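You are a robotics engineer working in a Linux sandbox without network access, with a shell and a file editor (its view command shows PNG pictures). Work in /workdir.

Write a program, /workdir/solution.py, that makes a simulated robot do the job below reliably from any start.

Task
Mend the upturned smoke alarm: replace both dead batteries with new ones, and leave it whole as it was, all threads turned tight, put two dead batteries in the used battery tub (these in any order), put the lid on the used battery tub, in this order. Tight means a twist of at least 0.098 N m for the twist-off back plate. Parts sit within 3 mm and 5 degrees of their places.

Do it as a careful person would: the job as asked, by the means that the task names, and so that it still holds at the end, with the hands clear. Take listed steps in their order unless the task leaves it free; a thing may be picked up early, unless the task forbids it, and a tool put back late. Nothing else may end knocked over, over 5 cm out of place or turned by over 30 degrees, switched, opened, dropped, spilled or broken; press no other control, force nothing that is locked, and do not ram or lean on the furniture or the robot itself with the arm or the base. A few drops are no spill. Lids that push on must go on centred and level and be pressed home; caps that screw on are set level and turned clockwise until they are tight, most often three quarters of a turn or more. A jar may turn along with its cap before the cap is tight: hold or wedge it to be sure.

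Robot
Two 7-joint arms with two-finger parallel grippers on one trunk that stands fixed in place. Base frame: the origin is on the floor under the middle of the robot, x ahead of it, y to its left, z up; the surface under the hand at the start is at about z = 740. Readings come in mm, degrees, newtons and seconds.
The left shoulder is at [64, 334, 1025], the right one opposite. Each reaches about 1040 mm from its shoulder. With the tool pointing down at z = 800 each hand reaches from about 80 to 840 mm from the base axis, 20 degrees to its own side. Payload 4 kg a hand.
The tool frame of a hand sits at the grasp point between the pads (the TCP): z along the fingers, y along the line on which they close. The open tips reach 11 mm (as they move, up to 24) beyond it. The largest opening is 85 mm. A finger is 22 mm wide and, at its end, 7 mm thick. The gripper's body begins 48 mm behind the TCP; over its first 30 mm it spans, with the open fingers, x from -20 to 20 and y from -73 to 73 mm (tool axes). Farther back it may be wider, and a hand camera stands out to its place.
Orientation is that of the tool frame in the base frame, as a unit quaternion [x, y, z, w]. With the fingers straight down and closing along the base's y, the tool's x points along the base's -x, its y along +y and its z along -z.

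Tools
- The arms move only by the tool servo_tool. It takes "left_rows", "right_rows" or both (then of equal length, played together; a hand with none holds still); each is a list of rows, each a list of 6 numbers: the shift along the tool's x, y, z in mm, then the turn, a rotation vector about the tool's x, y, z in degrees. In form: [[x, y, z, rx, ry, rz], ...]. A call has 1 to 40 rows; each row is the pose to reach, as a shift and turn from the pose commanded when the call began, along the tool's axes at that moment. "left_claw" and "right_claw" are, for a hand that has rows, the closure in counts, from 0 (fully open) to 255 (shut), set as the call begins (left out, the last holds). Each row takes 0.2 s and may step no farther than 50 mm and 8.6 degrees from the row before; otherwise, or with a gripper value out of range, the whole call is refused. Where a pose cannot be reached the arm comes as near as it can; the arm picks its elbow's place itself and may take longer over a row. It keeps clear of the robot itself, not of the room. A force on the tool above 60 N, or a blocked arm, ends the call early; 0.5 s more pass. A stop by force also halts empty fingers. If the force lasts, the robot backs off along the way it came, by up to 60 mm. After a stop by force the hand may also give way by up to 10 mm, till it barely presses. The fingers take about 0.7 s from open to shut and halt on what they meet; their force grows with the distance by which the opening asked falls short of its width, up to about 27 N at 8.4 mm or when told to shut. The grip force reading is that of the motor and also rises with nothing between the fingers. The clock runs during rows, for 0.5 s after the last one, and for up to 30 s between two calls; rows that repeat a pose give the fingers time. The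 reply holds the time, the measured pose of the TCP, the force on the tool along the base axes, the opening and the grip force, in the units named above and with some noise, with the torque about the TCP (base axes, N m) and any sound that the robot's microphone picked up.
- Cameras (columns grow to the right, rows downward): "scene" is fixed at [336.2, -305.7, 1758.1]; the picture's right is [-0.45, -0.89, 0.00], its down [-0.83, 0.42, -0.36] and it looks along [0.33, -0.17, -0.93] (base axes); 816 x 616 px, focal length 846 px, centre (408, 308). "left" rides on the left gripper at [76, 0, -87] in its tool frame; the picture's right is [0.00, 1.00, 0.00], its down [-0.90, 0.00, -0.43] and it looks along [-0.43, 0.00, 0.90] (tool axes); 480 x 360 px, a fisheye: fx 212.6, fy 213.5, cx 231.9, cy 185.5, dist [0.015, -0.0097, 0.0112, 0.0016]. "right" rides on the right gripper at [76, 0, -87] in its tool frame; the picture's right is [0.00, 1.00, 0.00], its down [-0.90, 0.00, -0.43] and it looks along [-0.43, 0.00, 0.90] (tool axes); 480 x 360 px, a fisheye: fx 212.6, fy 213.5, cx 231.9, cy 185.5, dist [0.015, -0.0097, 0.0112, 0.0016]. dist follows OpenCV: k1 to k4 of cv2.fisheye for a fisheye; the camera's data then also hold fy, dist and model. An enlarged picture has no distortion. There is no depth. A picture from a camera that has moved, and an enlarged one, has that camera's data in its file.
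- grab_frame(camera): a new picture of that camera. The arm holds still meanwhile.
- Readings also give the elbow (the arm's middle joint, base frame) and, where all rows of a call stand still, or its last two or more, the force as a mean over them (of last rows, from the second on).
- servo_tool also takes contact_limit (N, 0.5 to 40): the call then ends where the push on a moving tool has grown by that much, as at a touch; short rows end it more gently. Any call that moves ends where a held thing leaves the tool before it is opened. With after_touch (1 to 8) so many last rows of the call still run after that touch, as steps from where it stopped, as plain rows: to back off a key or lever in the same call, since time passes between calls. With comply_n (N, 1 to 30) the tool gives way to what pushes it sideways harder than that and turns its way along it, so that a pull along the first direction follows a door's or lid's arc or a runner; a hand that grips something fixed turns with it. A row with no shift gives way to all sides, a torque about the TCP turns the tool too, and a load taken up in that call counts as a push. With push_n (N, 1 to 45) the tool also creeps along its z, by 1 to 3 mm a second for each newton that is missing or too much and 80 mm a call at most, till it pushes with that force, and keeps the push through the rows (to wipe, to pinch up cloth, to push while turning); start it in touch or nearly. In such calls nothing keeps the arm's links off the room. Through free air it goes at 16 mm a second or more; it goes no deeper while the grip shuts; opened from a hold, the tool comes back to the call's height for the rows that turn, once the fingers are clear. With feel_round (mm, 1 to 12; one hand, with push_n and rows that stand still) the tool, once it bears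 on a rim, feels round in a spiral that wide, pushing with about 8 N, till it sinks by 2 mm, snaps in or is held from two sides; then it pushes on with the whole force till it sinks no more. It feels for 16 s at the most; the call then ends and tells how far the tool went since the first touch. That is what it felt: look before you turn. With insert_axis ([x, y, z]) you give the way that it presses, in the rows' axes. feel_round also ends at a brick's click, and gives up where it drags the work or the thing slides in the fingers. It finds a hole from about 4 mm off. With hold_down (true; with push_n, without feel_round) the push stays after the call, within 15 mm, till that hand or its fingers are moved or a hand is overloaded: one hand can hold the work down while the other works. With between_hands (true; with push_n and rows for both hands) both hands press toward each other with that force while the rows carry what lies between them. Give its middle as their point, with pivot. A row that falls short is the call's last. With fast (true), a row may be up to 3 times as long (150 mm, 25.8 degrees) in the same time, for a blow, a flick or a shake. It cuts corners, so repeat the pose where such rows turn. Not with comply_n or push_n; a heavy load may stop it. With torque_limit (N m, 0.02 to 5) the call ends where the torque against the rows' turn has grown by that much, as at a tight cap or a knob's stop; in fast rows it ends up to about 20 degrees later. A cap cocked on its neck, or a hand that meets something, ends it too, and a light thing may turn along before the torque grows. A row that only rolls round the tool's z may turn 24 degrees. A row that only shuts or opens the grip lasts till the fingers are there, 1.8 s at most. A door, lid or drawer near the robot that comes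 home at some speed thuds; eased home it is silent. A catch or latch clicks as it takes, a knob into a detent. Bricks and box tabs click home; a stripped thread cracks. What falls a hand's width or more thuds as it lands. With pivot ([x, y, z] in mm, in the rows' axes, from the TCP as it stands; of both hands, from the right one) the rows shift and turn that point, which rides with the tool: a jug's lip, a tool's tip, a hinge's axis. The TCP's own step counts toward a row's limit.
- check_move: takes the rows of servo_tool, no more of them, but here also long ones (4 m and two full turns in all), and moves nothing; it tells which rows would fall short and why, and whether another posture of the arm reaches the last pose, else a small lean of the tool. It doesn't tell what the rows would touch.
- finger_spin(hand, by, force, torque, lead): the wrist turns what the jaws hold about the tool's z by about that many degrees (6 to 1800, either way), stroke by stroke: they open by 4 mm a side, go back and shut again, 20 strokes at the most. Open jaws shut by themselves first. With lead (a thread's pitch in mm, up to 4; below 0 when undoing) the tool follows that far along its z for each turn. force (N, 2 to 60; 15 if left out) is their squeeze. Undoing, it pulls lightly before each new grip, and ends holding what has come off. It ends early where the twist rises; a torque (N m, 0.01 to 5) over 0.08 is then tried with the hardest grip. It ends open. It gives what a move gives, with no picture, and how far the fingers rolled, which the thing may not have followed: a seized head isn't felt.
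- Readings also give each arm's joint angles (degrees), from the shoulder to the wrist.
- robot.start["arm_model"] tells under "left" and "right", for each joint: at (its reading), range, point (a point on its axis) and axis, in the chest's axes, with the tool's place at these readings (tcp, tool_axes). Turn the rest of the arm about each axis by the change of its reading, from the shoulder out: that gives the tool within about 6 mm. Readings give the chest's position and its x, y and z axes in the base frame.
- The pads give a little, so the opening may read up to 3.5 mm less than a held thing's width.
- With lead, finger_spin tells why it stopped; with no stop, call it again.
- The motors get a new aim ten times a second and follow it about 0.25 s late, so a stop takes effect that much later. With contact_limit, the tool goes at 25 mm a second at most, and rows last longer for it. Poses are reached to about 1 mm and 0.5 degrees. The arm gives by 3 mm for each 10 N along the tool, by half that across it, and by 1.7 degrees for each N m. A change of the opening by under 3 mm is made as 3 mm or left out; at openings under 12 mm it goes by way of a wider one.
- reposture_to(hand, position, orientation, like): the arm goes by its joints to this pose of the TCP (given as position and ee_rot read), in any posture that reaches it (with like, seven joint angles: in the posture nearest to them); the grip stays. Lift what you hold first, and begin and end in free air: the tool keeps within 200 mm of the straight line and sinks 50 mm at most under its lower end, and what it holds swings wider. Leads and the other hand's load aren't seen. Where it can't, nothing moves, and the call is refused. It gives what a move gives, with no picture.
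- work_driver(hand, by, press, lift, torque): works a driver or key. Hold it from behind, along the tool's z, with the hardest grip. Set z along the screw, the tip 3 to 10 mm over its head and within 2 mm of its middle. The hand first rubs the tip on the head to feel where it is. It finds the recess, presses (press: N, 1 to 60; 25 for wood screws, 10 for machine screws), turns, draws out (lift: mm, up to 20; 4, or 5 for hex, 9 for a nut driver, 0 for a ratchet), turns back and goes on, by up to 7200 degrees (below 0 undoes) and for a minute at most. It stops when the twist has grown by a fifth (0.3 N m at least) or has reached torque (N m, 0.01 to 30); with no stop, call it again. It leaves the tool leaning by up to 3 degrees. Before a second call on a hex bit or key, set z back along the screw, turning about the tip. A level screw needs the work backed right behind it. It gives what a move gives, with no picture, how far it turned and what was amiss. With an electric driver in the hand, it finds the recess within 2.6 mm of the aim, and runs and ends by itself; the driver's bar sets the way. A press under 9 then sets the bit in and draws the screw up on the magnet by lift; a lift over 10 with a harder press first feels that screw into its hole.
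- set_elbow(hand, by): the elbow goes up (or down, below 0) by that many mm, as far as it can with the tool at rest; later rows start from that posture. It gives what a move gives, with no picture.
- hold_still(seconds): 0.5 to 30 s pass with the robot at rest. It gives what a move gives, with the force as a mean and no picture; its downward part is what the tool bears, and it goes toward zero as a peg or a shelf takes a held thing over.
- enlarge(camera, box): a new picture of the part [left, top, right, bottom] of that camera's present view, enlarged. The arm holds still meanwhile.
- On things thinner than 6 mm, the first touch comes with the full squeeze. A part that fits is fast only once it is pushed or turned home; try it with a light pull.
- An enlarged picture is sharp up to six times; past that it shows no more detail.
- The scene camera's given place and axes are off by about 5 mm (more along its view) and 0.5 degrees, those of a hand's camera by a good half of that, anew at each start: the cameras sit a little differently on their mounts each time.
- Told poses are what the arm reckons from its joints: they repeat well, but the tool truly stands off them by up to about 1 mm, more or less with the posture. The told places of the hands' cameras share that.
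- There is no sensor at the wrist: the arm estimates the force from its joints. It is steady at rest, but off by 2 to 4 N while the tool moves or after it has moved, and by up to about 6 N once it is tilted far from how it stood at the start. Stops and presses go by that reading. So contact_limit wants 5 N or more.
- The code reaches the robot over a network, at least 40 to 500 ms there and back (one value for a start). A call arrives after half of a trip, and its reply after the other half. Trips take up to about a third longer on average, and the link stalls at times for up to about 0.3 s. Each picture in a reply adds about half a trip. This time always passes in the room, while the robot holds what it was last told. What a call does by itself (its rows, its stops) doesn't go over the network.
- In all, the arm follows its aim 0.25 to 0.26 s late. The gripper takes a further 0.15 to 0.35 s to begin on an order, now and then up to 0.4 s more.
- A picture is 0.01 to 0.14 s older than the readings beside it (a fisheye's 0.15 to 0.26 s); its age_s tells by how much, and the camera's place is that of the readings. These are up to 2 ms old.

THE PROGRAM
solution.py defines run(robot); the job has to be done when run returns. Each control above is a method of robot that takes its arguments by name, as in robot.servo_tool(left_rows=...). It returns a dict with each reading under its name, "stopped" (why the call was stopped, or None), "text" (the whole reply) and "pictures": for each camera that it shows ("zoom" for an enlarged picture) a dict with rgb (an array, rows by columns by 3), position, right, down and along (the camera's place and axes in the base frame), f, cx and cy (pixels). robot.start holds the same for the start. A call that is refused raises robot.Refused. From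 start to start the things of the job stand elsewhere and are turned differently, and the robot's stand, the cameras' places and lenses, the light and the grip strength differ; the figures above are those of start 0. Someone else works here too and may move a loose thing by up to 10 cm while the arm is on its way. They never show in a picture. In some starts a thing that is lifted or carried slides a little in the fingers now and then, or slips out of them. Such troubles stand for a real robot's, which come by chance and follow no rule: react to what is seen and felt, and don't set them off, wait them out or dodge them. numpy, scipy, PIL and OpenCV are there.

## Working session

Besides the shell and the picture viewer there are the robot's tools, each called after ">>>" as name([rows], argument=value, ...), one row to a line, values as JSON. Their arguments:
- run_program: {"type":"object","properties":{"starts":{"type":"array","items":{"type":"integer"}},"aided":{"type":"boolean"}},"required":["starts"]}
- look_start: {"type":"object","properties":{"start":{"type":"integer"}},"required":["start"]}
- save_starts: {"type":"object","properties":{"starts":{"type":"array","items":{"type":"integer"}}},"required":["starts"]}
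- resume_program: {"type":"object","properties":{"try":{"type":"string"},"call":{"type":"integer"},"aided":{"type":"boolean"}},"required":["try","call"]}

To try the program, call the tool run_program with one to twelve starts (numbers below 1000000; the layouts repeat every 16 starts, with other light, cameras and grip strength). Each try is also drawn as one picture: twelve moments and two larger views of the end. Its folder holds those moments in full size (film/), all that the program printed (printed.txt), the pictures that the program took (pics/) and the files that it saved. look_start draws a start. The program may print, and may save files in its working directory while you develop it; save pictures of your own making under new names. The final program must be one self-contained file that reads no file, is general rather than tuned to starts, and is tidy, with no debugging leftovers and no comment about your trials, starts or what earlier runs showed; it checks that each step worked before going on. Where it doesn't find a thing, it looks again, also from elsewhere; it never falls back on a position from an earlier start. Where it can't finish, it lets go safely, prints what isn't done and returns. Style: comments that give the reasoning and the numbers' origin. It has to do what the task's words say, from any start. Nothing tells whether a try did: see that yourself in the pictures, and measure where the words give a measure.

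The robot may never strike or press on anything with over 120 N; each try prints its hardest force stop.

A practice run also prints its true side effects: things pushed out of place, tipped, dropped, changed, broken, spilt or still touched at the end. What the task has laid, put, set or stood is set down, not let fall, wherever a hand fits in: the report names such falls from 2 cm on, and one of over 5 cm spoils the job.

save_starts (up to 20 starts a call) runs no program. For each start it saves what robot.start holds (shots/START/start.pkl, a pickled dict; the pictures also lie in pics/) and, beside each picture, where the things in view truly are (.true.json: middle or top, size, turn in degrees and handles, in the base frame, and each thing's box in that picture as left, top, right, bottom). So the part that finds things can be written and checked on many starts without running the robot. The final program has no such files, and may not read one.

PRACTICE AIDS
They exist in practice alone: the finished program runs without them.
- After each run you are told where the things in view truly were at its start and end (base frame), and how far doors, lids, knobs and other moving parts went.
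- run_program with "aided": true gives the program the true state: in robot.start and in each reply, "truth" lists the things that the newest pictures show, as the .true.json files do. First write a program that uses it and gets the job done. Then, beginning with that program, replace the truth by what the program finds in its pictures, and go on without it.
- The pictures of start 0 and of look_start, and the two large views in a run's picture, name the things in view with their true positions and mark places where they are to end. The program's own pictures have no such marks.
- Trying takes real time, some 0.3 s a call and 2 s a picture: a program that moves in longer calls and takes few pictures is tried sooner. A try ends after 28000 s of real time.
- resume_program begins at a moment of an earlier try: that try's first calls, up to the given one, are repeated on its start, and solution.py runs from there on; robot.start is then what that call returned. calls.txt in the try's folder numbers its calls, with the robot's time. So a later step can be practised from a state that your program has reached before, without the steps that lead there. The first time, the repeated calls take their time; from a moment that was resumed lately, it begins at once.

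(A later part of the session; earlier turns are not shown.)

```bash
cd /workdir; sed -n 1,330p src/d_job.py
```

```text
# ---------------------------------------------------------------------------- the job

# width: between the jaws. depth: how far the tips go below the thing's origin, leaving about
# 1.5 mm to what it lies on. wide: the opening to come down with.
Grip = namedtuple("Grip", "width depth wide")
GRIPS = {PLATE: Grip(54.0, 3.2, 63.0), LID: Grip(58.0, 9.0, 72.0),
         NEW_CELL: Grip(14.0, 5.0, 26.0), DEAD_CELL: Grip(14.0, 5.0, 26.0)}

PLATE_SEAT = 5.4  # the plate's top face over the deck's squares
ENTRY = 30.0  # the plate goes on and off this far to the left of locked: the slots' length
BAY_SIDES = (-14.6, 14.6)  # the cells' axes in the deck's frame; they lie 7.5 mm below the squares
TUB_FLOOR = -31.2  # from the rim
LID_HOME = 3.3  # the closed lid's top over the rim
LEFT_PARK = flat([376, 100, 1040], 130)  # out of the right arm's way and its camera's view, turned toward the work


class Job:
    def __init__(self, robot):
        self.right, self.left = Arm(robot, "right"), Arm(robot, "left")
        self.eye = Eye(robot, self.right)
        self.load, self.held = None, None  # the shape last gripped, and its pose in the hand
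        self.amiss = False  # the load was found askew or face down
        self.nudges = 0  # since the last grip
        self.locked = None  # the plate's pose on the whole alarm
        self.deck = None
        self.left_out = False
        self.spot, self.bad_spots = None, []
        self.binned = 0
        self.filled = []  # the bays in which a new cell has snapped in
        self.misfit = self.tight = self.lid_snapped = False

    def steps(self):
        """Each step is a name, an attempt that starts from whatever state it finds, and a check."""
        return [
            ("find and measure the alarm", self.measure_up, lambda: self.locked is not None),
            ("take the back plate off", self.take_plate_off, self.plate_is_off),
            ("put the first dead battery in the tub", self.bin_dead_cell, lambda: self.count_binned() >= 1),
            ("put the second dead battery in the tub", self.bin_dead_cell, lambda: self.count_binned() >= 2),
            ("fit the first new battery", lambda: self.fill_bay(0), lambda: self.bay_is_filled(0)),
            ("fit the second new battery", lambda: self.fill_bay(1), lambda: self.bay_is_filled(1)),
            ("put the back plate on and twist it tight", self.close_alarm, self.alarm_is_closed),
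            ("put the lid on the tub", self.close_tub, self.tub_is_closed)]

    def insist(self, name, attempt, check):
        """Tries a step till its check passes. Gives whether it did."""
        for count in range(7):
            # After twice no luck with one grip, the thing is laid down and taken anew.
            if self.holding and count % 3 == 2 and not self.goes_well(name, self.lay_aside):
                self.withdraw()
            if not self.goes_well(name, attempt):
                self.withdraw()
            if not self.holding and self.goes_well(name, check):
                return True
        return False

    def goes_well(self, name, action):
        """Whether an action neither runs into trouble, which is printed, nor gives False."""
        try:
            result = action()
        except (Trouble, self.right.robot.Refused) as trouble:
            print(f"While trying to {name}: {trouble}")
            return False
        return result is None or result

    def withdraw(self):
        """Brings both hands clear, noting where a thing that is no longer held was lost."""
        if self.held is not None and not self.holding:
            lost, self.held = self.right.pose * self.held, None
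            self.eye.last[self.load] = flat(lost.p, lost.yaw).at_height(self.eye.table + 20)
        self.goes_well("draw back", self.eye.rise)
        self.goes_well("draw back", self.retire_left)

    def finish(self):
        """Sets down whatever is still held, and leaves the hands well clear."""
        for action in (self.lay_aside, self.lay_down_here):
            if self.holding:
                self.goes_well("let go", action)
        self.goes_well("draw back", lambda: self.eye.rise(self.eye.clear + 80))

    # ------------------------------------------------------------------------ handling

    @property
    def holding(self):
        return self.right.width > 0

    def grip(self, shape, pose, goal=None, wide=None, lean=(0, 0, 0), higher=0.0):
        """Comes down over a thing and shuts the jaws on it."""
        grip = GRIPS[shape]
        if pose.tilt < shape.level:
            pose = flat(pose.p, pose.yaw)
        spin, below = handy_turn(pose, goal or pose), tip(grip.width) - grip.depth + higher
        hand = within_reach(pose.spun(spin).moved(twist=lean).raised(below), below)
        self.eye.travel(hand.raised(18), wide or grip.wide)
        if self.right.feel(hand, 2.0) > 3.5:
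            raise Trouble(f"the fingers don't get down beside the {shape.name}")
        self.right.shut(grip.width)
        # The jaws centre the thing and square it; only its place in their plane and its pitch stay.
        held = self.right.pose.inverse() * pose
        self.load, self.held = shape, flat(held.p * [1, 0, 1], spin).moved(twist=held.lean * [0, 1, 0])

    def fetch(self, shape, goal=None):
        """Gets the plate or the lid into the hand. One that has fallen amiss is first laid down aright."""
        for _ in range(6):
            if not self.holding:
                self.pick_up(shape, goal)
            if self.holding:
                if not self.amiss:
                    return
                self.eye.rise(self.eye.clear + 20)  # its low end may hang that much deeper
                self.lay_aside()
        raise Trouble(f"the {shape.name} can't be got hold of")

    def pick_up(self, shape, goal):
        """Grips the plate or the lid, and undoes it or turns it over as needed; or just nudges it free."""
        pose = self.eye.locate(shape, GRIPS[shape].wide, goal=goal)
        level = pose.tilt < 8
        face_down = level and not shape.face_up(self.eye.look(pose.p, shape.radius + 25), pose)
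        self.amiss = face_down or not level
        # For the lower finger to find room, the hand leans sideways by 20 degrees at most. Up to a
        # limit set by its thickness, a steeper thing is gripped as if laid back about its lower edge.
        roll = np.degrees(np.arcsin(pose.R[2, 1]))
        edge = Pose([0, -np.sign(roll) * GRIPS[shape].width / 2, 0])
        laid_back = pose * Pose(edge.p, turn([np.clip(roll, -20, 20) - roll, 0, 0])) * edge.inverse()
        try:
            if abs(roll) > (50 if shape is LID else 27):
                raise Trouble(f"the {shape.name} leans on its side")
            self.grip(shape, laid_back, goal)
        except Trouble:
            if self.on_seat(pose) or self.nudges >= 3:  # further on, it might shove other things along
                raise
            self.nudge(shape, pose)
            self.nudges += 1
            return
        self.nudges = 0
        if self.on_seat(pose):
            self.undo_plate()
        if face_down:
            self.turn_over()

    def nudge(self, shape, pose):
        """Pushes a thing that the fingers can't get round some 45 mm along its length, away from the alarm."""
        way = unit(pose.R[:, 0] * [1, 1, 0])
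        way *= np.copysign(1, way @ (pose.p - self.locked.p))
        hand = flat(pose.p - (shape.radius + 15) * way, bearing(way) + 90)
        hand = hand.spun(handy_turn(hand)).at_height(max(pose.p[2] - 15, self.eye.table + 2) + tip(0))
        self.eye.travel(within_reach(hand), 0)
        self.right.move(within_reach(hand.moved(55 * way)), 5.0, contact_limit=12)
        self.eye.last[shape] = flat(pose.p + 45 * way, pose.yaw)

    def see_load(self):
        """Measures how the load sits in the fingers, as it may have slid. Gives the view."""
        hand = self.right.pose
        view = self.eye.look((hand * self.held).p, 70)
        pose, agreement = None, 0.35
        for x, z in ((0, 0), (0, -4), (-5, 0), (5, 0)):  # a slide must fit clearly better than none
            other, share = fit([view], self.load, hand * self.held.moved([x, 0, z]), [3, 0.2, 2, 0.2, 3, 0.2])
            if share > agreement + 0.1:
                pose, agreement = other, share
        if pose is None:
            raise Trouble(f"the {self.load.name} doesn't sit as it should in the fingers")
        self.held = hand.inverse() * pose
        return view

    def hand_for(self, target):
        """The hand's pose that brings the load to target."""
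        return within_reach(target * self.held.inverse(), -self.held.p[2])

    def either_way(self, target):
        """Of a target that may as well be half turned, the version that suits the wrist."""
        return target.spun(handy_turn(target * self.held.inverse()))

    def carry(self, target):
        """Brings the load to target.

        The plate crosses the alarm's rim end on and only 14 mm over it: should it fall there,
        it most likely stays face up, with room for the fingers at its sides.
        """
        here, height = self.right.aim * self.held, None
        if self.load is PLATE:
            height = self.eye.table + 90
            if apart(here, target) > 40:
                for place in (here, target):
                    hand = self.hand_for(self.either_way(flat(place.p, bearing(target.p - here.p))))
                    self.eye.travel(hand.at_height(height), height=height)
        self.eye.travel(self.hand_for(target), height=height)

    def lower(self, target, enough):
        """Lowers the load till it bears; gives how far over target it stands."""
        self.right.feel(self.hand_for(target).raised(-8), 8 + enough)
        return self.over(target)

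    def over(self, target):
        return (self.right.pose * self.held).p[2] - target.p[2]

    def press(self):
        """Presses the load down till it snaps home, with 25 N at most. Gives whether it did."""
        for _ in range(18):  # the arm gives about 1.5 mm for 2 N
            if "snap" in self.right.heard or self.right.read("ft_force")[2] > 25:
                break
            self.right.move(self.right.aim.raised(-1.5), 2.0)
        return "snap" in self.right.heard

    def snap_home(self, target, shifts, caught):
        """Lowers the load to target and presses it home. Gives whether it snapped.

        caught is how high it stands where it misses; then the next of the shifts is tried.
        """
        self.right.heard = ""
        for x, y in shifts:
            aside = target * Pose([x, y, 0])
            self.right.go(self.hand_for(aside.raised(caught + 5)), step=10.0)
            height = self.lower(aside, 0.6 * caught)
            if height < -3:  # nothing is there
                break
            if height < 0.6 * caught and self.press():
                return True
        return False

    def put_down(self, opening=None):
        """Lets the load go where it stands, and rises."""
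        self.eye.last[self.load], self.held = self.right.pose * self.held, None
        self.right.release(opening or GRIPS[self.load].wide)
        self.right.go(self.right.aim.raised(20), step=10.0)
        self.eye.rise()

    def lay_aside(self):
        """Lays the load on a bare place of the table."""
        spot, self.spot = self.spot or self.eye.free_spot(self.locked, self.bad_spots), None
        target = self.either_way(spot.raised(self.load.rest))
        self.carry(target.raised(25))
        if self.lower(target, 4) > 7:
            self.bad_spots.append(spot)
            raise Trouble("something lies at the place chosen")
        self.put_down()

    def lay_down_here(self):
        """The last resort: lowers the load onto whatever lies below it."""
        self.lower((self.right.aim * self.held).at_height(self.eye.table + self.load.rest), 100)
        self.put_down()

    # ------------------------------------------------------------------------ the left hand

    def hold_alarm(self):
        """The alarm lies loose in its cradle and weighs less than a cell's clip holds.

        So the shut left fingers press on its rim, leaning 60 degrees to pass under the right hand.
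        """
        toward = unit((LEFT_SHOULDER - self.deck.p) * [1, 1, 0])
        rim = flat(self.deck.p + 50 * toward + 4.5 * UP, bearing(toward))
        touch = (rim * Pose([0, 0, 0], turn([0, 60, 0]))).raised(tip(0))
        self.left_out = True
        self.left.go(touch.raised(50))
        self.left.go(touch.raised(10))
        if not 2 < self.left.feel(touch.raised(-10), 14) < 14:
            raise Trouble("the left fingers don't meet the alarm's rim")
        self.left.play([self.left.aim] * 5, push_n=20, hold_down=True)

    def turn_over(self):
        """The left hand takes the load by one end, rolls half round, and hands it back.

        This is done where both arms reach well, so high that the left camera swings clear of all on
        the table. Starting 30 degrees into the roll keeps the left wrist off its limit.
        """
        width, wide = GRIPS[self.load].width, GRIPS[self.load].wide + 10
        place = flat([480, -280, self.eye.table + 180], 90) * Pose([0, 0, 0], turn([30, 0, 0]))
        hand = self.hand_for(self.either_way(place))
        # The right fingers cover 11 mm to each side of the load's middle; the left tips stop 4 mm short of them.
        end = (place * Pose([15, 0, -self.load.rest / 2], turn([0, 90, 0]))).raised(tip(width))
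        self.eye.travel(hand)
        # As the hand comes level the elbow swings out and down; starting it turned inward keeps it off the table.
        self.left.reposture(LEFT_PARK, [55, 12, 24, 95, -5, 74, 20])
        self.left_out = True
        self.left.go(end.raised(50), wide)
        self.left.go(end, step=5.0, contact_limit=10)
        self.left.shut(width)
        self.right.release(wide)
        self.right.go(hand.raised(60))
        self.left.go(end.spun(180))
        self.right.go(hand.raised(-4), step=5.0, contact_limit=10)  # a little deeper, as it may have slid
        self.right.shut(width)
        self.left.release(wide)
        self.retire_left()

    def retire_left(self):
        if self.left.width:  # a handover has failed: the load is let down, its far end first
            self.left.feel(self.left.aim.at_height(self.eye.table).moved(twist=-self.left.aim.lean / 2), 200)
            self.left.release(85)
        if self.left_out:
            self.left.go(self.left.aim.raised(50), step=20.0)
            self.left_out = False
            self.left.go(LEFT_PARK, 0)

    # ------------------------------------------------------------------------ opening the alarm

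    def measure_up(self):
        """Finds the alarm, feels the height of its plate, and calibrates the camera on it."""
        self.left.go(LEFT_PARK, 0)
        if not self.eye.overview:
            self.eye.survey(0)
        plate = self.eye.sight(PLATE)[1]
        plate = flat(plate.p, plate.yaw)
        height = DECK.rest + PLATE_SEAT
        # 18 mm from the middle the shut fingers miss both the middle hole and the ribs.
        hand = (plate.spun(handy_turn(plate)) * Pose([18, 0, 0])).at_height(self.eye.table + height + tip(0))
        self.eye.travel(hand.raised(18), 0)
        if not 5 < self.right.feel(hand.raised(-15), 18) < 30:
            raise Trouble("the plate isn't felt where it is seen")
        top = self.right.pose.p[2] - tip(0)
        self.eye.table = top - height
        self.locked = self.eye.calibrate(plate.at_height(top))

    def on_seat(self, plate):
        """Whether the plate lies right down on the alarm, at whatever turn."""
        return apart(plate, self.locked) < 4 and abs(plate.p[2] - self.locked.p[2]) < 2 and plate.tilt < 3

    def plate_angle(self):
        """How far the held plate is turned to the left of locked."""
        return wrap((self.right.aim * self.held).yaw - self.locked.yaw, 180)

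    def take_plate_off(self):
        if not self.holding:
            self.spot = self.eye.free_spot(self.locked, self.bad_spots)
            self.fetch(PLATE, self.locked)
        self.lay_aside()

    def undo_plate(self):
        """Turns the plate past the slots' end and lifts it a little, watching that the alarm stays."""
        try:
            self.right.move(self.right.aim.spun(max(ENTRY + 5 - self.plate_angle(), 3)), 5.0)
            self.right.move(self.right.aim.raised(7), 2.0)
```

```bash
cd /workdir; sed -n 330,580p src/d_job.py
```

```text
            self.right.move(self.right.aim.raised(7), 2.0)
            deck = self.locked.raised(-PLATE_SEAT)
            view = self.eye.look(deck.p, 75)
            stays, follows = (search(view, DECK.rim, deck.raised(z), 1, 0.6)[0].score for z in (0, 6))
            if follows > stays + 0.05:  # half hidden, the rim scores about 0.4 at its height and 0.2 off it
                self.right.move(self.right.aim.raised(-7), 2.0)
                raise Trouble("the alarm comes up with its plate")
        except Trouble:
            if self.holding:
                self.put_down()
            raise

    def plate_is_off(self):
        """The deck's squares show, and the plate lies clear of the alarm."""
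        if apart(self.eye.sight(PLATE)[1], self.locked) < 110:
            return False
        self.eye.last[DECK] = self.locked.raised(-PLATE_SEAT)
        self.see_deck()
        return True

    # ------------------------------------------------------------------------ the cells

    def see_deck(self):
        view, self.deck = self.eye.sight(DECK)
        return view

    def follow_deck(self, view):
        """The alarm has play in its cradle: corrects its pose from a close, partly hidden view."""
        deck, agreement = fit([view], DECK, self.deck, [2, 2, 0, 0, 0, 2])
        if agreement < 0.3:
            raise Trouble("the alarm isn't where it was")
        self.deck = deck

    def bay(self, index):
        """The pose of a cell in that bay, its plus end to the red mark."""
        return self.deck * Pose([0, BAY_SIDES[index], -7.5])

    def bay_lean(self, index):
        """The hand leans 3 degrees toward the middle, so that its outer finger clears the rim."""
        return 3.0 * np.sign(BAY_SIDES[index]) * self.deck.R[:, 0]

    def bay_of(self, cell):
        """The bay that a cell lies in, or None."""
        for index in (0, 1):
            if apart(cell, self.bay(index)) < 5 and abs(wrap(cell.yaw - self.deck.yaw, 180)) < 8:
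                return index
        return None

    def take_cell(self, shape, cell, goal=None):
        """Picks a cell up; if it lies in a bay, pulls it out while the left hand holds the alarm."""
        index = self.bay_of(cell)
        if index is None:
            try:
                self.grip(shape, cell, goal)
            except Trouble:  # if it has rolled, the tray's pegs may stand in the jaws' way
                self.grip(shape, cell, goal, higher=3.0)
            return
        spin = 180 * round(wrap(cell.yaw - self.deck.yaw) / 180)
        # 17.5 mm open, the 7 mm fingers fit into the 15 mm between the cells.
        self.eye.travel(self.deck.spun(spin + handy_turn(cell, goal or cell)).at_height(self.eye.clear), 17.5)
        self.hold_alarm()
        self.follow_deck(self.eye.look(self.deck.p, 65))
        # The outer finger has 2 mm to its cell but only 0.5 to the alarm's wall: the hand splits the difference.
        inward = -0.8 * np.sign(BAY_SIDES[index]) * self.deck.R[:, 1]
        self.grip(shape, self.bay(index).spun(spin).moved(inward), goal, 17.5, self.bay_lean(index))
        self.right.move(self.right.aim.moved(12 * UP), 1.5)
        if self.over(self.bay(index)) < 9:
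            self.put_down(17.5)
            raise Trouble("the cell doesn't come out of its clip")
        self.eye.rise()
        self.retire_left()

    def bin_dead_cell(self):
        if self.binned >= 2:  # only the look into the tub has failed
            return
        if not self.holding:
            tub = self.eye.sight(TUB)[1]
            view = self.see_deck()
            full = [index for index in (0, 1) if view.shows(DEAD_CELL, self.bay(index))]
            if len(full) + self.binned >= 2:
                self.take_cell(DEAD_CELL, self.bay(full[0]))
            else:  # one was dropped on its way
                stray = self.eye.locate(DEAD_CELL, GRIPS[DEAD_CELL].wide,
                                        lambda cell: apart(cell, tub) > 30 and self.bay_of(cell) not in full)
                self.take_cell(DEAD_CELL, stray)
        # The fingers pass the tub's rim only along its middle. Leaning 8 degrees about that line
        # brings the second cell 3.5 mm toward the emptier side, so that it rolls off the first.
        view, tub = self.eye.sight(TUB)
        side = min((-1, 1), key=lambda side: self.brown_area(view, tub, side)) if self.binned else 0
        target = self.either_way((tub * Pose([0, 0, 0], turn([8 * side, 0, 0]))).raised(TUB_FLOOR + DEAD_CELL.rest))
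        self.carry(target.raised(45))
        # On the other cell it stands 14 mm high, on the rim 31, and on the bare table 4 mm low.
        if not -2 < self.lower(target, 22) < 22:
            raise Trouble("the cell doesn't come to the tub's floor")
        self.put_down(16.0)
        self.binned += 1

    @staticmethod
    def brown_area(view, tub, side):
        """The square mm of dead cells' sleeves that show in one half of the tub."""
        half = tub * Pose([0, 11.5 * side, TUB_FLOOR + DEAD_CELL.rest])
        return view.share(DEAD_CELL.hues, half, (42, 11.5)) * 84 * 23

    def count_binned(self):
        """A sleeve shows about 650 square mm; but one cell may hide another that was let go there."""
        view, tub = self.eye.sight(TUB)
        seen = round(sum(self.brown_area(view, tub, side) for side in (-1, 1)) / 650)
        self.binned = max(seen, self.binned) if seen else 0
        return self.binned

    def fill_bay(self, index):
        if index not in self.filled:
            self.snap_in(index)
        if "pop" in self.right.heard:  # it has left its clip again
            self.press_cells()

    def snap_in(self, index):
        if not self.holding:
            cell = self.eye.locate(NEW_CELL, GRIPS[NEW_CELL].wide,
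                                   lambda cell: self.bay_of(cell) not in self.filled, self.bay(index))
            self.take_cell(NEW_CELL, cell, self.bay(index))
        self.carry(self.bay(index).moved(twist=self.bay_lean(index)).raised(20))
        self.follow_deck(self.eye.look(self.deck.p, 70))
        # The bay leaves 1.2 mm at each end, and the cell may have slid. Caught on the deck, it stands 13 mm high.
        shifts = [(along, 0) for along in (0, -1.2, 1.2, -2.4, 2.4)]
        if not self.snap_home(self.bay(index).moved(twist=self.bay_lean(index)), shifts, 13):
            self.lay_aside()
            raise Trouble("the cell doesn't snap into its bay")
        self.put_down(17.0)
        self.filled.append(index)
        del self.eye.last[NEW_CELL]

    def press_cells(self):
        """Presses on each new cell with the shut fingers, and once more if it pops as they leave it."""
        self.see_deck()
        for index in self.filled:
            top = self.bay(index).raised(NEW_CELL.rest)
            hand = within_reach(top.spun(handy_turn(top)).raised(tip(0)), tip(0))
            for _ in range(3):
                self.eye.travel(hand.raised(10), 0)
                self.right.heard = ""
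                self.right.feel(hand.raised(-8), 11)
                self.press()
                self.right.go(hand.raised(10), step=5.0)
                if "pop" not in self.right.heard:
                    break
            else:
                raise Trouble("a cell doesn't stay in its clip")

    def bay_is_filled(self, index):
        """It has snapped in, and lies there with its plus end to the red mark."""
        if index not in self.filled or "pop" in self.right.heard:
            return False
        view, bay = self.see_deck(), self.bay(index)
        if view.shows(NEW_CELL, bay) and NEW_CELL.front(view, bay) > NEW_CELL.front(view, bay.spun(180)):
            return True
        self.filled.remove(index)
        self.eye.last[NEW_CELL] = bay
        return False

    # ------------------------------------------------------------------------ closing up

    def seat(self):
        """The plate's locked pose on the alarm as that lies now, the same way round as before."""
        return self.deck.spun(180 * round(wrap(self.locked.yaw - self.deck.yaw) / 180)).raised(PLATE_SEAT)

    def close_alarm(self):
        """A cell that has snapped in with one end high meets the plate: the cell then pops out of
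        its clip, or the plate locks at a wrong turn. So after either, the cells are pressed level.
        """
        self.tight = False
        if self.misfit:
            self.take_plate_off()
            self.press_cells()
            self.misfit = False
        self.seat_plate()
        plate = self.eye.locate(PLATE, GRIPS[PLATE].wide)
        if not self.on_seat(plate) or not -5 < wrap(plate.yaw - self.locked.yaw) < ENTRY + 8:
            raise Trouble("the plate doesn't lie on its seat")
        self.misfit = True  # till the check shows otherwise, which ends the step
        if "pop" in self.right.heard:
            raise Trouble("a cell has popped out of its clip")
        self.lock_plate(plate)

    def seat_plate(self):
        self.fetch(PLATE, self.seat().spun(ENTRY))
        self.carry(self.seat().spun(ENTRY).raised(12))
        # Plate and rim in one picture: the camera's remaining error drops out of their offset.
        self.deck = fit([self.see_load()], DECK.rim, self.deck, [1, 1, 0, 0, 0, 0])[0]
        target = self.seat().spun(ENTRY)
        self.right.go(self.hand_for(target.raised(7)))
        if self.lower(target, 2) > 2:  # it rests on the studs or the guides, which stand 4 mm high
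            self.right.play([self.right.aim] * 3, push_n=10, feel_round=3)
            self.see_load()
            if self.over(target) > 2:
                raise Trouble("the plate doesn't drop over the studs")
        self.put_down()

    def lock_plate(self, plate):
        """Twists to 0.45 N m: the 0.098 asked, with room for twice the torque estimate's scatter."""
        self.grip(PLATE, plate, self.locked)
        try:
            twists = [self.right.read("ft_torque")[2]]
            while not self.tight and self.plate_angle() > -10:  # at the stop, 0.6 degrees add 0.3 N m
                self.right.move(self.right.aim.spun(-np.clip(self.plate_angle() - 1, 0.6, 7)), 5.0)
                twists.append(self.right.read("ft_torque")[2])
                self.tight = twists[-1] - np.median(twists[:-1]) > 0.45
        finally:
            if self.holding:
                self.put_down()

    def alarm_is_closed(self):
        """The twist was felt, nothing has come loose, and the plate sits as it did at the start."""
        if not self.tight or "pop" in self.right.heard:
            return False
        plate = self.eye.locate(PLATE, GRIPS[PLATE].wide)
        # The twist takes the whole alarm through its 2 degrees of play in the cradle; 3.5 is within the task's 5.
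        return self.on_seat(plate) and abs(wrap(plate.yaw - self.locked.yaw) + 2) < 3.5

    def close_tub(self):
        if self.lid_snapped:  # only the look at it has failed; lifting it would lift the tub
            return
        self.fetch(LID)
        target = self.either_way(self.eye.sight(TUB)[1].raised(LID_HOME))
        self.carry(target.raised(20))
        self.see_load()
        # The lid has under 1 mm of play. On the rim instead of round it, it stands 8 mm high.
        if not self.snap_home(target, [(0, 0), (0, 0.8), (0, -0.8), (0.8, 0), (-0.8, 0)], 8):
            raise Trouble("the lid doesn't snap on")
        self.lid_snapped = True
        self.put_down()

    def tub_is_closed(self):
        """It has snapped, and stands less than half as high over home as it would on the rim."""
        if self.lid_snapped:
            lid = self.eye.locate(LID, GRIPS[LID].wide)
            self.lid_snapped = abs(lid.p[2] - self.eye.table - TUB.rest - LID_HOME) < 4
        return self.lid_snapped


def run(robot):
    job = Job(robot)
    steps = job.steps()
    while steps and job.insist(*steps[0]):
        steps.pop(0)
    job.finish()
    print("Not done: " + "; ".join(step[0] for step in steps) if steps else "The job is done.")
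```

```bash
cd /workdir; cat src/b_vision.py; cat dev/drops2.py; cat dev/wrap.py; ls runs | tail -8
```

```text
# ---------------------------------------------------------------------------- shapes
# A shape is a set of edge points, each a row of place, normal and tangent. The normal points
# to the side where the shape's tint is stronger. Tints are weights on log R, G and B, so an
# edge's contrast depends neither on the brightness nor on the camera's colour cast.
# All sizes are the things' own, measured in pictures rectified to their planes.

GREY = (0.3, 0.5, 0.2)
RED = (1.0, -1.0, 0.0)
BLUE = (0.0, -1.0, 1.0)
GREEN = (0.0, 1.0, -1.0)
PURPLE = (0.5, -1.0, 0.5)
BROWN = (1.0, 0.0, -1.0)


def outline(half_x, half_y, corner, sign, centre=(0, 0, 0), gap=2.0):
    """Edge points round a rectangle with round corners; sign 1 is stronger outside."""
    rows = []
    for quarter in range(4):
        R = turn(90 * quarter * UP)
        a, b = (half_x, half_y) if quarter % 2 == 0 else (half_y, half_x)
        straight, arc = 2 * (b - corner), corner * np.pi / 2
        for s in spread(straight, gap):
            rows.append([R @ [a, s, 0], R[:, 0], R[:, 1]])
        for s in spread(arc, gap):
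            A = turn((45 + 90 * s / arc) * UP)
            rows.append([R @ ([a - corner, b - corner, 0] + corner * A[:, 0]), R @ A[:, 0], R @ A[:, 1]])
    rows = np.array(rows)
    rows[:, 0] += centre
    rows[:, 1] *= sign
    return rows


def spread(length, gap):
    """Evenly spaced places along a stretch of that length, about its middle."""
    count = int(round(length / gap))
    return (np.arange(count) - (count - 1) / 2) * length / max(count, 1)


def arcs(radius, half_angle, sign, gap=2.5):
    """Edge points on two opposite arcs about the x axis."""
    angles = spread(2 * half_angle, np.degrees(gap / radius))
    frames = [turn((a + end) * UP) for end in (0, 180) for a in angles]
    return np.array([[radius * A[:, 0], sign * A[:, 0], A[:, 1]] for A in frames])


class Shape:
    """A thing as the camera knows it, with x along its length."""

    tint = GREY
    hues = None  # range of its hue in degrees (0 is red, 90 blue); None for a colourless thing
    core = (38, 19)  # half sizes of the part whose colour is tested
    sure = 0.6  # a search score that other things on the table don't reach
    faint = False  # it may show lighter or darker than its ground
    floors = (0, 13, 26, 38, 51)  # heights of what it may lie on, from the table to the alarm
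    tilt = (8, 8)  # how far its tilt may be off after the search, in degrees about x and y
    level = 3  # a measured tilt under this lies within the measurement's error of level

    def __init__(self, name, radius, rest, points=None):
        """radius bounds it; rest is the height of its origin over what it lies on."""
        self.name, self.radius, self.rest, self.points = name, radius, rest, points

    def edges(self, eye):
        return self.points

    def sketch(self):
        """The edges by which it is searched for."""
        return self.edges(1e4 * UP)

    def front(self, view, pose):
        """A measure that is larger for the true pose than for the half-turned one."""
        return 0.0

    def face_up(self, view, pose):
        return True


class Plate(Shape):
    """z = 0 on its top face: the middle hole, two oval holes and the two bayonet slots."""

    def __init__(self):
        ovals = [outline(4.25, 2.05, 2.05, 1, (x, 0, 0), 1.5) for x in (-27.0, 27.0)]
        super().__init__("back plate", 47, 5.0, np.concatenate(
            ovals + [outline(10.65, 10.65, 10.65, 1, gap=1.5), arcs(38.5, 18, -1), arcs(43.5, 18, 1)]))

    def front(self, view, pose):
        """The ripple of the words OPEN and LOCK, which stand along its +y side."""
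        line = view.sample(GREY, patch(pose, (-19, 19), (18, 20.5), grain=0.3)).mean(axis=1)
        return np.std(gaussian_filter1d(line, 1) - gaussian_filter1d(line, 8))

    def face_up(self, view, pose):
        """Only the top has ribs, from 24 mm out: about 0.25 lighter than the shade at their feet."""
        lines = [view.sample(GREY, patch(pose.spun(spin), (-25, 25), (21, 25))).mean(axis=0) for spin in (0, 180)]
        return np.mean([line[-1] - line.min() for line in lines]) > 0.08


class Deck(Shape):
    """The open alarm, z = 0 on the two red and two dark squares by its bays; and its rim."""

    sure, floors, tilt = 0.56, (0,), (0, 0)

    def __init__(self):
        squares = [outline(3.95, 4.45, 0, 1, (x, y, 0), 1.5) for x in (-32.2, 32.2) for y in (-14.6, 14.6)]
        self.rim = Shape("rim", 52, 0, np.concatenate([outline(49.9, 49.9, 49.9, -1, (0, 0, 2.7), 6.0),
                                                       outline(47.7, 47.7, 47.7, 1, (0, 0, 2.7), 6.0)]))
        super().__init__("open alarm", 52, 50.6, np.concatenate(squares + [self.rim.points]))

    def sketch(self):
        """The squares are too fine to search by: the rim, and the cross of cell well and finger channel."""
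        well, channel = outline(26.2, 21.8, 0, 1), outline(12.4, 35.0, 0, 1)
        return np.concatenate([well[np.abs(well[:, 0, 0]) > 12.4], channel[np.abs(channel[:, 0, 1]) > 21.8],
                               outline(51.0, 51.0, 51.0, -1, gap=4.0)])

    def front(self, view, pose):
        """The red plus marks lie toward +x."""
        return np.nanmean(view.sample(RED, patch(pose, (28, 36), (-19, 19))))


class Tub(Shape):
    """z = 0 on the clear tub's rim, which shows as a bright band."""

    sure, faint, floors, tilt = 0.88, True, (0,), (0, 0)

    def __init__(self):
        super().__init__("tub", 52, 35.2, np.concatenate([outline(44.85, 25.85, 9.0, -1),
                                                          outline(42.45, 23.3, 6.5, 1, gap=4.0)]))

    def sketch(self):
        return outline(43.7, 24.6, 7.5, 1)


class Lid(Shape):
    """z = 0 on its top: the outline and the white label. Face down, only the outline scores."""

    tint, hues, core, sure = GREEN, (-125, -75), (45, 27), 0.4

    def __init__(self):
        super().__init__("lid", 56, 11.0, outline(48.2, 29.1, 2.7, -1, gap=3.0))
        self.label = outline(29.9, 10.1, 0, 1, gap=3.0)

    def edges(self, eye):
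        """The outline runs along the foot of each side that faces the eye."""
        rows = self.points.copy()
        rows[np.sum((rows[:, 0] - eye) * rows[:, 1], axis=1) > 0, 0, 2] -= self.rest
        return np.concatenate([rows, self.label])

    def face_up(self, view, pose):
        """Its hollow side is green where the top has the label."""
        return view.share(self.hues, pose, (28, 8)) < 0.5


class Cell(Shape):
    """An AA cell, its sleeve 49 by 13.8 mm, the origin on its axis."""

    core, sure, tilt, level = (21, 4), 0.45, (0, 6), 7

    def __init__(self, name, tint, hues):
        super().__init__(name, 27, 7.0)
        self.tint, self.hues = tint, hues

    def edges(self, eye):
        """Its two flanks, and the eye's side of its rounded ends."""
        along = np.array([1.0, 0.0, 0.0])
        toward = unit(eye * [0, 1, 1])
        across = np.cross(toward, along)
        rows = []
        for side in (-1, 1):
            for s in spread(45, 2.5):
                rows.append([s * along + side * 6.9 * across, -side * across, along])
            for a in np.radians(spread(100, 12)):
                out = np.cos(a) * toward + np.sin(a) * across
                rows.append([side * 24.5 * along + 6.0 * out, -side * along, np.cross(along, out)])
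        return np.array(rows)

    def front(self, view, pose):
        """The light band marks the plus end, toward +x."""
        return np.nanmedian(view.sample((1, 0, 0), patch(pose, (14, 22), (-4, 4), 5)))


PLATE, DECK, TUB, LID = Plate(), Deck(), Tub(), Lid()
NEW_CELL = Cell("new battery", PURPLE, (35, 100))
DEAD_CELL = Cell("dead battery", BROWN, (-70, -5))


# ---------------------------------------------------------------------------- seeing

def camera_pose(picture):
    return Pose(picture["position"], np.c_[picture["right"], picture["down"], picture["along"]])


class View:
    """One enlarged picture of the right hand's camera, with the hand's pose at that moment.

    mount is the camera's error on its mount (shift, then turn, in the hand's axes) and cast the
    table's log colour. All views share these two arrays, which are filled in as they are learnt.
    """

    def __init__(self, picture, hand, mount, cast):
        self.log = np.log(np.asarray(picture["rgb"], np.float32) + 12)  # 12 calms the dark's grain
        self.f = picture["f"]
        self.middle = np.array([picture["cx"], picture["cy"]]) - 0.5
        self.told, self.hand, self.mount, self.cast = camera_pose(picture), hand, mount, cast

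    def camera(self, mount=None):
        mount = self.mount if mount is None else mount
        return self.told.moved(self.hand.R @ mount[:3], self.hand.R @ mount[3:])

    def project(self, points, mount=None):
        q = self.camera(mount).inverse().at(points)
        return self.middle + self.f * q[..., :2] / np.maximum(q[..., 2:], 1.0)

    def sample(self, tint, points):
        """The tint at a grid of places in the room; NaN outside the picture."""
        pixels = self.project(points).astype(np.float32)
        return cv2.remap(self.log @ np.float32(tint), pixels, None, cv2.INTER_LINEAR, borderValue=np.nan)

    def share(self, hues, pose, half_sizes):
        """The share of a rectangle whose hue lies in that range."""
        points = patch(pose, *[(-half, half) for half in half_sizes])
        red, blue = (np.nan_to_num(self.sample(tint, points) - self.cast @ tint) for tint in (RED, BLUE))
        hue = np.degrees(np.arctan2(blue, red))
        # White plastic stays within 0.1 of the table's colour; the palest colours are 0.2 off.
        return float(np.mean((np.hypot(red, blue) > 0.15) & (hue >= hues[0]) & (hue <= hues[1])))

    def shows(self, shape, pose):
        """Whether the colour at pose suits the shape. A colourless one must just not be the green lid."""
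        if shape.hues is None:
            return self.share(LID.hues, pose, shape.core) < 0.4
        return self.share(shape.hues, pose, shape.core) > 0.55

    def slopes(self, tint, plane, half, grain):
        """Tint gradient per mm on a square of plane, half cells to each side; axis 0 is x, axis 1 is y."""
        span = (-half * grain, half * grain)
        tints = self.sample(tint, patch(plane, span, span, grain=grain / 2))
        smooth = cv2.GaussianBlur(tints, (0, 0), 1.6)[::2, ::2]
        return np.nan_to_num(np.stack(np.gradient(smooth, grain), axis=-1))

    def plain(self, centre, radius, limit):
        """Whether the table is bare that far round centre: no fine detail stronger than limit."""
        span = (-radius, radius)
        grey = self.sample(GREY, patch(Pose(centre), span, span, grain=1.0))
        detail = np.nan_to_num(cv2.GaussianBlur(grey, (0, 0), 0.8) - cv2.GaussianBlur(grey, (0, 0), 2.0))
        disc = np.hypot(*np.mgrid[-radius:radius + 1, -radius:radius + 1]) <= radius
        return np.sum(disc & (np.abs(detail) > limit)) < 20


def doubled(vectors):
    """Level vectors with their angle doubled, so that opposite ones become equal."""
    x, y = vectors[..., 0], vectors[..., 1]
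    return np.stack([x * x - y * y, 2 * x * y], axis=-1)


Hit = namedtuple("Hit", "score pose")


def search(view, shape, plane, radius, grain=1.0, count=1):
    """The best hits of shape in a plane, within radius of its origin.

    The score, 0 to 1, is the mean agreement of the picture's edge directions with the shape's.
    """
    border = int(shape.radius / grain) + 3
    half = int(radius / grain) + border
    slopes = view.slopes(shape.tint, plane, half, grain)
    code, soft = np.asarray, 0.02  # a soft shadow counts for little, a real edge fully
    if shape.faint:
        code, soft = doubled, 0.005 ** 2
        slopes = cv2.GaussianBlur(doubled(slopes), (0, 0), 1.5 / grain)
    field = (slopes / (np.linalg.norm(slopes, axis=-1, keepdims=True) + soft)).astype(np.float32)
    edges = shape.sketch()
    best = np.full((2 * (half - border) + 1,) * 2, -1.0)
    best_yaw = np.zeros_like(best)
    for yaw in np.arange(0, 180, np.degrees(2.2 * grain / shape.radius)):
        R = turn(yaw * UP)[:2, :2]
        cells = np.round(edges[:, 0, :2] @ R.T / grain).astype(int) + border
        stencil = np.zeros((2 * border + 1,) * 2 + (2,), np.float32)
        np.add.at(stencil, (cells[:, 0], cells[:, 1]), code(edges[:, 1, :2] @ R.T) / len(edges))
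        score = cv2.matchTemplate(field, stencil, cv2.TM_CCORR)
        best_yaw[score > best] = yaw
        best = np.maximum(best, score)
    found = []
    for _ in range(count):
        i, j = np.unravel_index(np.argmax(best), best.shape)
        offset = grain * np.array([i - half + border, j - half + border, 0])
        found.append(Hit(float(best[i, j]), plane * flat(offset, best_yaw[i, j])))
        cv2.circle(best, (int(j), int(i)), int(12 / grain), -1.0, -1)
    return found


def climb(view, shape, hit):
    """Tilts a hit's plane, or shifts it along the line of sight, for as long as the score grows."""
    for _ in range(8):
        pose = hit.pose
        planes = [plane for step in (-7, 7) for plane in (pose.moved(step * unit(view.camera().p - pose.p)),
                                                          pose.moved(twist=step * pose.R[:, 0]),
                                                          pose.moved(twist=step * pose.R[:, 1]))]
        best = max((search(view, shape, plane, 4, 1.3)[0] for plane in planes), key=lambda hit: hit.score)
        if best.score <= hit.score:
            break
        hit = best
    return hit


def measure_edges(view, shape, pose, reach):
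    """Looks across each edge point, reach mm to both sides, for the picture's own edge.

    Gives the shape's points, the pixels found, the direction across the edge (scaled to mm per
    pixel), and how far to trust each.
    """
    eye = view.camera().p
    edges = shape.edges(pose.inverse().at(eye))
    place, normal, tangent = pose.at(edges[:, 0]), edges[:, 1] @ pose.R.T, edges[:, 2] @ pose.R.T
    pixel = np.linalg.norm(pose.p - eye) / view.f
    steps = np.arange(-reach - 1.0, reach + 1.01, 0.1)
    lines = place[:, None] + normal[:, None] * steps[:, None]
    profile = np.mean([view.sample(shape.tint, lines + s * tangent[:, None]) for s in (-0.5, 0, 0.5)], axis=0)
    slope = np.nan_to_num(gaussian_filter1d(profile, max(0.3, pixel) / 0.1, axis=1, order=1)) / 0.1
    peak = np.argmax(slope * np.exp(-0.5 * (steps / reach) ** 2), axis=1)
    rows = np.arange(len(peak))
    for _ in range(4):  # the weighting only chose the peak; climb to its true top
        peak = np.clip(peak, 1, len(steps) - 2)
        peak += np.argmax([slope[rows, peak + d] for d in (-1, 0, 1)], axis=0) - 1
    strength = np.where(np.abs(steps[peak]) <= reach, np.maximum(slope[rows, peak], 0), 0)
    run = unit(view.project(place + 0.1 * tangent) - view.project(place))
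    across = np.stack([run[:, 1], -run[:, 0]], axis=1) * pixel
    return edges[:, 0], view.project(lines[rows, peak]), across, strength ** 2 / (strength ** 2 + 0.03 ** 2)


def fit(views, shape, pose, slack, reaches=(3.0, 1.5, 0.8), mount_slack=None):
    """Fits the pose to the edges in all views; gives it and the share of edges that agree.

    slack is how far the pose may be off: mm along and degrees about its own axes. With
    mount_slack the camera's mount is fitted too.
    """
    scale = np.r_[slack, np.zeros(6) if mount_slack is None else mount_slack]
    mount, mount_before = views[0].mount, views[0].mount.copy()
    free = scale > 0
    x = np.zeros(free.sum())

    def unpack(x):
        change = np.zeros(12)
        change[free] = x * scale[free]
        return pose * Pose(change[:3], turn(change[3:6])), mount_before + change[6:]

    def misses(x):
        now, now_mount = unpack(x)
        return np.concatenate([np.sum((view.project(now.at(points), now_mount) - pixels) * across, axis=1)
                               for view, (points, pixels, across, _) in zip(views, seen)])

    for reach in reaches:
        seen = [measure_edges(view, shape, unpack(x)[0], reach) for view in views]
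        trust = np.concatenate([s[3] for s in seen])
        for _ in range(2):  # reweighting makes stray edges count for little
            weight = np.sqrt(trust / (1 + (misses(x) / (0.3 * reach)) ** 2)) / 0.5
            x = least_squares(lambda x: np.r_[weight * misses(x), x], x, method="lm").x
        mount[:] = unpack(x)[1]
    return unpack(x)[0], float(np.mean(trust * (np.abs(misses(x)) < 0.5)))


def triangulate(above, views, shape, pose, heights):
    """Like fit, for a pose found in the view from above that may lie at any of these heights."""
    line = pose.p - above.camera().p
    pose = max((pose.moved(line * (z - pose.p[2]) / line[2]) for z in heights),
               key=lambda plane: sum(search(view, shape, plane, 1)[0].score for view in views))
    pose = pose.at_place(search(views[-1], shape, pose, 8)[0].pose.p)
    pose = fit([above] + views, shape, pose, [3, 3, 3, *shape.tilt, 3], (3.0, 3.0, 1.5, 0.8))[0]
    # The hand may stand 1 mm off its told pose, so each view is judged with that much play of its own.
    return pose, np.mean([fit([view], shape, pose, [1, 1, 0, 0, 0, 0], (1.5, 0.8))[1] for view in [above] + views])



# ======================================================================== DEV ONLY: the lid falls at the tub's side
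_wrap(Job, 'turn_over'); _wrap(Job, 'pick_up')
def _truth(job, name, near):
    job.eye.travel(job.right.aim.at_height(job.eye.clear + 60), 85)
    job.eye.look(near.at_height(750).p, 150)
    t = [t for t in _S['truth'] if name in t['name']]
    return t[0] if t else None
def _run(robot):
    import os
    rng = np.random.default_rng(int.from_bytes(os.urandom(4), 'little'))
    job = Job(robot); steps = job.steps()
    for s in steps[:1]: job.insist(*s)
    for shape, name in SUBJECTS:
        shape = LID
        try:
            job.fetch(shape)
            if rng.random() < 0.25: job.turn_over(); print('down', end=' ')
            tub = job.eye.sight(TUB)[1]
            side = max((-1, 1), key=lambda s: -abs(apart(tub * Pose([0, 60 * s, 0]), job.locked) - 220))
            at = job.either_way(tub * flat([rng.uniform(-30, 30), side * rng.uniform(28, 52), rng.choice([20, 30, 62])], rng.uniform(-30, 30)))
            job.carry(at)
            job.right.width = 0; job.right.play([job.right.aim], GRIPS[shape].width + 5); job.right.play([job.right.aim] * 3)
            near = job.right.pose * job.held
            job.withdraw()
            t = _truth(job, name, near)
            _log('DROPPED', name, t and (t['centre'], t['tilt']))
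            print('DROP', t and (round(t['centre'][2]), t['tilt']), end=' ')
            job.bad_spots = []
            n = _S['n']; done = []
            ok = job.insist('recover', lambda: (job.fetch(shape), job.lay_aside(), done.append(1)), lambda: bool(done))
            t = _truth(job, name, job.eye.last[shape])
            print('->', ok, _S['n'] - n, t and (round(t['centre'][2]), t['tilt']), 'tub moved', round(apart(tub, job.eye.sight(TUB)[1])))
            if not ok: break
        except Trouble as e:
            print('TROUBLE', e); job.withdraw()
    job.finish()


# ======================================================================== DEV ONLY
import pickle as _pk, time as _tm, traceback as _tb
np.set_printoptions(suppress=True, precision=1, linewidth=220)
_L = open('log.txt', 'w'); _S = dict(truth=[], n=0, views=[], t0=_tm.time())
def _log(*a): print(*a, file=_L, flush=True)
def _P(p): return '%s y%.1f l%s' % (p.p, p.yaw, p.lean[:2]) if isinstance(p, Pose) else ('%.2f' % p if isinstance(p, float) else ('' if isinstance(p, View) else (p.name if isinstance(p, Shape) else ('(' + ' '.join(_P(x) for x in p) + ')' if isinstance(p, tuple) else ('' if callable(p) else str(p))))))
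_N = {'back plate': 'twist-off', 'open alarm': 'upturned', 'rim': 'upturned', 'tub': 'used battery tub', 'lid': 'green tub lid', 'new battery': 'fresh', 'dead battery': 'dead batt'}
def _T(shape, pose):
    c = [t for t in _S['truth'] or [] if _N[shape.name] in t['name'] and 'centre' in t]
    if not c: return ''
    t = min(c, key=lambda t: np.linalg.norm(pose.p - t['centre']))
    return ' TRUE d=%s dy=%.1f tilt %s' % (pose.p - t['centre'], wrap(pose.yaw - t['yaw']), t['tilt'])
class _R:
    def __init__(s, r): s.r = r; s.start = r.start; s.Refused = r.Refused
    def __getattr__(s, n):
        def f(**k):
            r = getattr(s.r, n)(**k); _S['n'] += 1
            if n == "grab_frame": pass
            elif n == "enlarge": _S['truth'] = r.get('truth'); _S['pic'] = r['pictures']['zoom']
            else:
                h = 'left' if 'left_rows' in k or k.get('hand') == 'left' else 'right'
                o = {a: b for a, b in k.items() if 'rows' not in a}
                _log('      #%d t%.0f %s' % (_S['n'], r['clock'], h[0]), np.array(r[h + '_position']), 'y%.1f' % Pose([0, 0, 0], Rotation.from_quat(r[h + '_ee_rot']).as_matrix() @ FLIP).yaw, 'F', np.array(r[h + '_ft_force']), 'Tz', r[h + '_ft_torque'][2], 'op', r[h + '_opening'], 'elb', round(r[h + '_elbow'][2]), o or '', (r['stopped'] or '')[17:70], ' '.join(l for l in r['text'].splitlines() if 'heard' in l))
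            return r
        return f
def _wrap(owner, name):
    g = getattr(owner, name)
    def f(self, *a, **k):
        _log('>', name, *[_P(x) for x in a])
        try: r = g(self, *a, **k)
        except Trouble as e: _log('< ', name, 'TROUBLE', e); raise
        if r is not None: _log('< ', name, _P(r))
        if name in ('see_load', 'grip'): _log('   held', _P(self.held), _T(self.load, self.right.pose * self.held))
        if name == 'measure_up': _log('   table', round(self.eye.table, 2), 'mount', np.round(self.eye.mount, 2).tolist())
        return r
    setattr(owner, name, f)
for _n in 'measure_up take_plate_off undo_plate plate_is_off bin_dead_cell count_binned fill_bay bay_is_filled close_alarm press_cells seat_plate lock_plate alarm_is_closed lay_down_here close_tub tub_is_closed grip see_load lower press put_down lay_aside hold_alarm take_cell withdraw fetch nudge carry'.split(): _wrap(Job, _n)
for _n in 'survey inspect locate free_spot'.split(): _wrap(Eye, _n)
_wrap(Arm, 'feel')
_fit = fit
def fit(views, shape, pose, *a, **k):
    r = _fit(views, shape, pose, *a, **k); _log('    fit', shape.name, len(views), _P(r[0]), 'q%.2f' % r[1], _T(shape, r[0])); return r
_po = Eye.pick_out
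def _pk_out(self, view, shape, *a):
    r = _po(self, view, shape, *a); _log('    pick', shape.name, 'score %.2f' % r.score); return r
Eye.pick_out = _pk_out
_se = search
def search(view, shape, *a):
    r = _se(view, shape, *a)
    if shape.name == 'rim': _log('    rimscore %.2f' % r[0].score)
    return r
_ld = Eye.leads
def _leads(self, shape, wanted):
    r = _ld(self, shape, wanted); _log('    leads', shape.name, *[_P(p) for p in r]); return r
Eye.leads = _leads
_tri = triangulate
def triangulate(above, views, shape, *a):
    r = _tri(above, views, shape, *a); _log('    agree', shape.name, '%.2f' % r[1]); return r
_look = Eye.look
def _lk(self, *a):
    v = _look(self, *a); p = _S['pic']; i = len(_S['views'])
    _S['views'].append(dict(p, rgb=cv2.imencode('.jpg', np.ascontiguousarray(p['rgb'][:, :, ::-1]), [1, 97, cv2.IMWRITE_JPEG_SAMPLING_FACTOR, cv2.IMWRITE_JPEG_SAMPLING_FACTOR_444])[1], tcp=v.hand.p, R=v.hand.R, mount=v.mount, cast=v.cast, truth=_S['truth']))
    _log('      #%d view %d' % (_S['n'], i)); return v
Eye.look = _lk
_share = View.share
def _sh(self, hues, pose, half):
    r = _share(self, hues, pose, half)
    if half == (42, 11.5): _log('    area', round(r * 84 * 23))
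    return r
View.share = _sh
_run = run
def run(robot):
    try: _run(_R(robot))
    except Exception: _log(_tb.format_exc()); print(_tb.format_exc()[-600:])
    finally:
        _pk.dump(_S['views'], open('views.pkl', 'wb')); _log('END calls', _S['n'], 'views', len(_S['views']), 'real', round(_tm.time() - _S['t0']))
048_start154
048_start155
049_start156
049_start157
049_start158
049_start159
049_start160
049_start161
```

```bash
cd /workdir; ls runs/049_start157 runs/049_start157/film | head -40; grep -n "DROPPED\|TROUBLE\|> turn_over\|> pick_up\|< *locate\|> grip\|held" runs/049_start157/log.txt | tail -40 | cut -c1-200; cat /tmp/views.py
```

```text
runs/049_start157:
calls.txt
film
film.png
log.txt
pics
printed.txt
solution.py
views.pkl

runs/049_start157/film:
00_0s.png
01_33s.png
02_79s.png
03_111s.png
04_171s.png
05_215s.png
06_312s.png
07_388s.png
08_536s.png
09_662s.png
10_863s.png
11_938s.png
542:> pick_up lid None
556:<  locate [ 512.  -423.8  750.3] y0.4 l[ 0.6 -0.1]
558:> grip lid [ 512.  -423.8  750.3] y0.4 l[ 0.6 -0.1] None
565:   held [  0.7   0.  -12.2] y180.0 l[ 0.  -0.2] 
566:> turn_over
574:<  turn_over TROUBLE the left hand doesn't get to [ 477. -246.  914.]
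575:<  pick_up TROUBLE the left hand doesn't get to [ 477. -246.  914.]
576:<  fetch TROUBLE the left hand doesn't get to [ 477. -246.  914.]
602:> pick_up lid None
616:<  locate [ 510.2 -423.6  750.4] y0.2 l[ 0.6 -1.8]
618:> grip lid [ 510.2 -423.6  750.4] y0.2 l[ 0.6 -1.8] None
625:   held [  0.7   0.  -12.4] y180.0 l[ 0.  -0.2]  TRUE d=[-0.8 -2.   5.4] dy=-179.8 tilt 180
626:> turn_over
635:<  turn_over TROUBLE the left hand doesn't get to [ 477. -246.  914.]
636:<  pick_up TROUBLE the left hand doesn't get to [ 477. -246.  914.]
637:<  fetch TROUBLE the left hand doesn't get to [ 477. -246.  914.]
662:> pick_up lid None
676:<  locate [ 511.7 -424.1  750.4] y0.4 l[0.3 0.1]
678:> grip lid [ 511.7 -424.1  750.4] y0.4 l[0.3 0.1] None
685:   held [  0.1   0.  -12.3] y180.0 l[0. 0.] 
686:> turn_over
694:<  turn_over TROUBLE the left hand doesn't get to [ 477. -246.  914.]
695:<  pick_up TROUBLE the left hand doesn't get to [ 477. -246.  914.]
696:<  fetch TROUBLE the left hand doesn't get to [ 477. -246.  914.]
722:> pick_up lid None
736:<  locate [ 510.7 -423.3  750. ] y0.4 l[0.5 0.2]
738:> grip lid [ 510.7 -423.3  750. ] y0.4 l[0.5 0.2] None
745:   held [  0.8   0.  -12.3] y180.0 l[ 0. -0.] 
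746:> turn_over
754:<  turn_over TROUBLE the left hand doesn't get to [ 477. -246.  914.]
755:<  pick_up TROUBLE the left hand doesn't get to [ 477. -246.  914.]
756:<  fetch TROUBLE the left hand doesn't get to [ 477. -246.  914.]
782:> pick_up lid None
796:<  locate [ 509.7 -424.   750.2] y-0.0 l[ 0.5 -1.3]
798:> grip lid [ 509.7 -424.   750.2] y-0.0 l[ 0.5 -1.3] None
805:   held [  0.8   0.  -12.3] y180.0 l[ 0.  -0.2] 
806:> turn_over
814:<  turn_over TROUBLE the left hand doesn't get to [ 477. -246.  914.]
815:<  pick_up TROUBLE the left hand doesn't get to [ 477. -246.  914.]
816:<  fetch TROUBLE the left hand doesn't get to [ 477. -246.  914.]
import sys,pickle,cv2,numpy as np
out=sys.argv[1]; ims=[]
for a in sys.argv[2:]:
    d,ids=a.split(':'); V=pickle.load(open(f'/workdir/runs/{d}/views.pkl','rb'))
    for i in map(int,ids.split(',')):
        im=cv2.imdecode(V[i]['rgb'],1); h,w=im.shape[:2]; s=500/max(h,w); im=cv2.resize(im,(int(w*s),int(h*s)),interpolation=cv2.INTER_AREA)
        c=np.zeros((500,500,3),np.uint8); c[:im.shape[0],:im.shape[1]]=im; cv2.putText(c,f'{d[-4:]}:{i}',(5,20),0,0.7,(0,255,255),2); ims.append(c)
while len(ims)%3: ims.append(np.zeros((500,500,3),np.uint8))
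cv2.imwrite(out,np.vstack([np.hstack(ims[i:i+3]) for i in range(0,len(ims),3)]))
```

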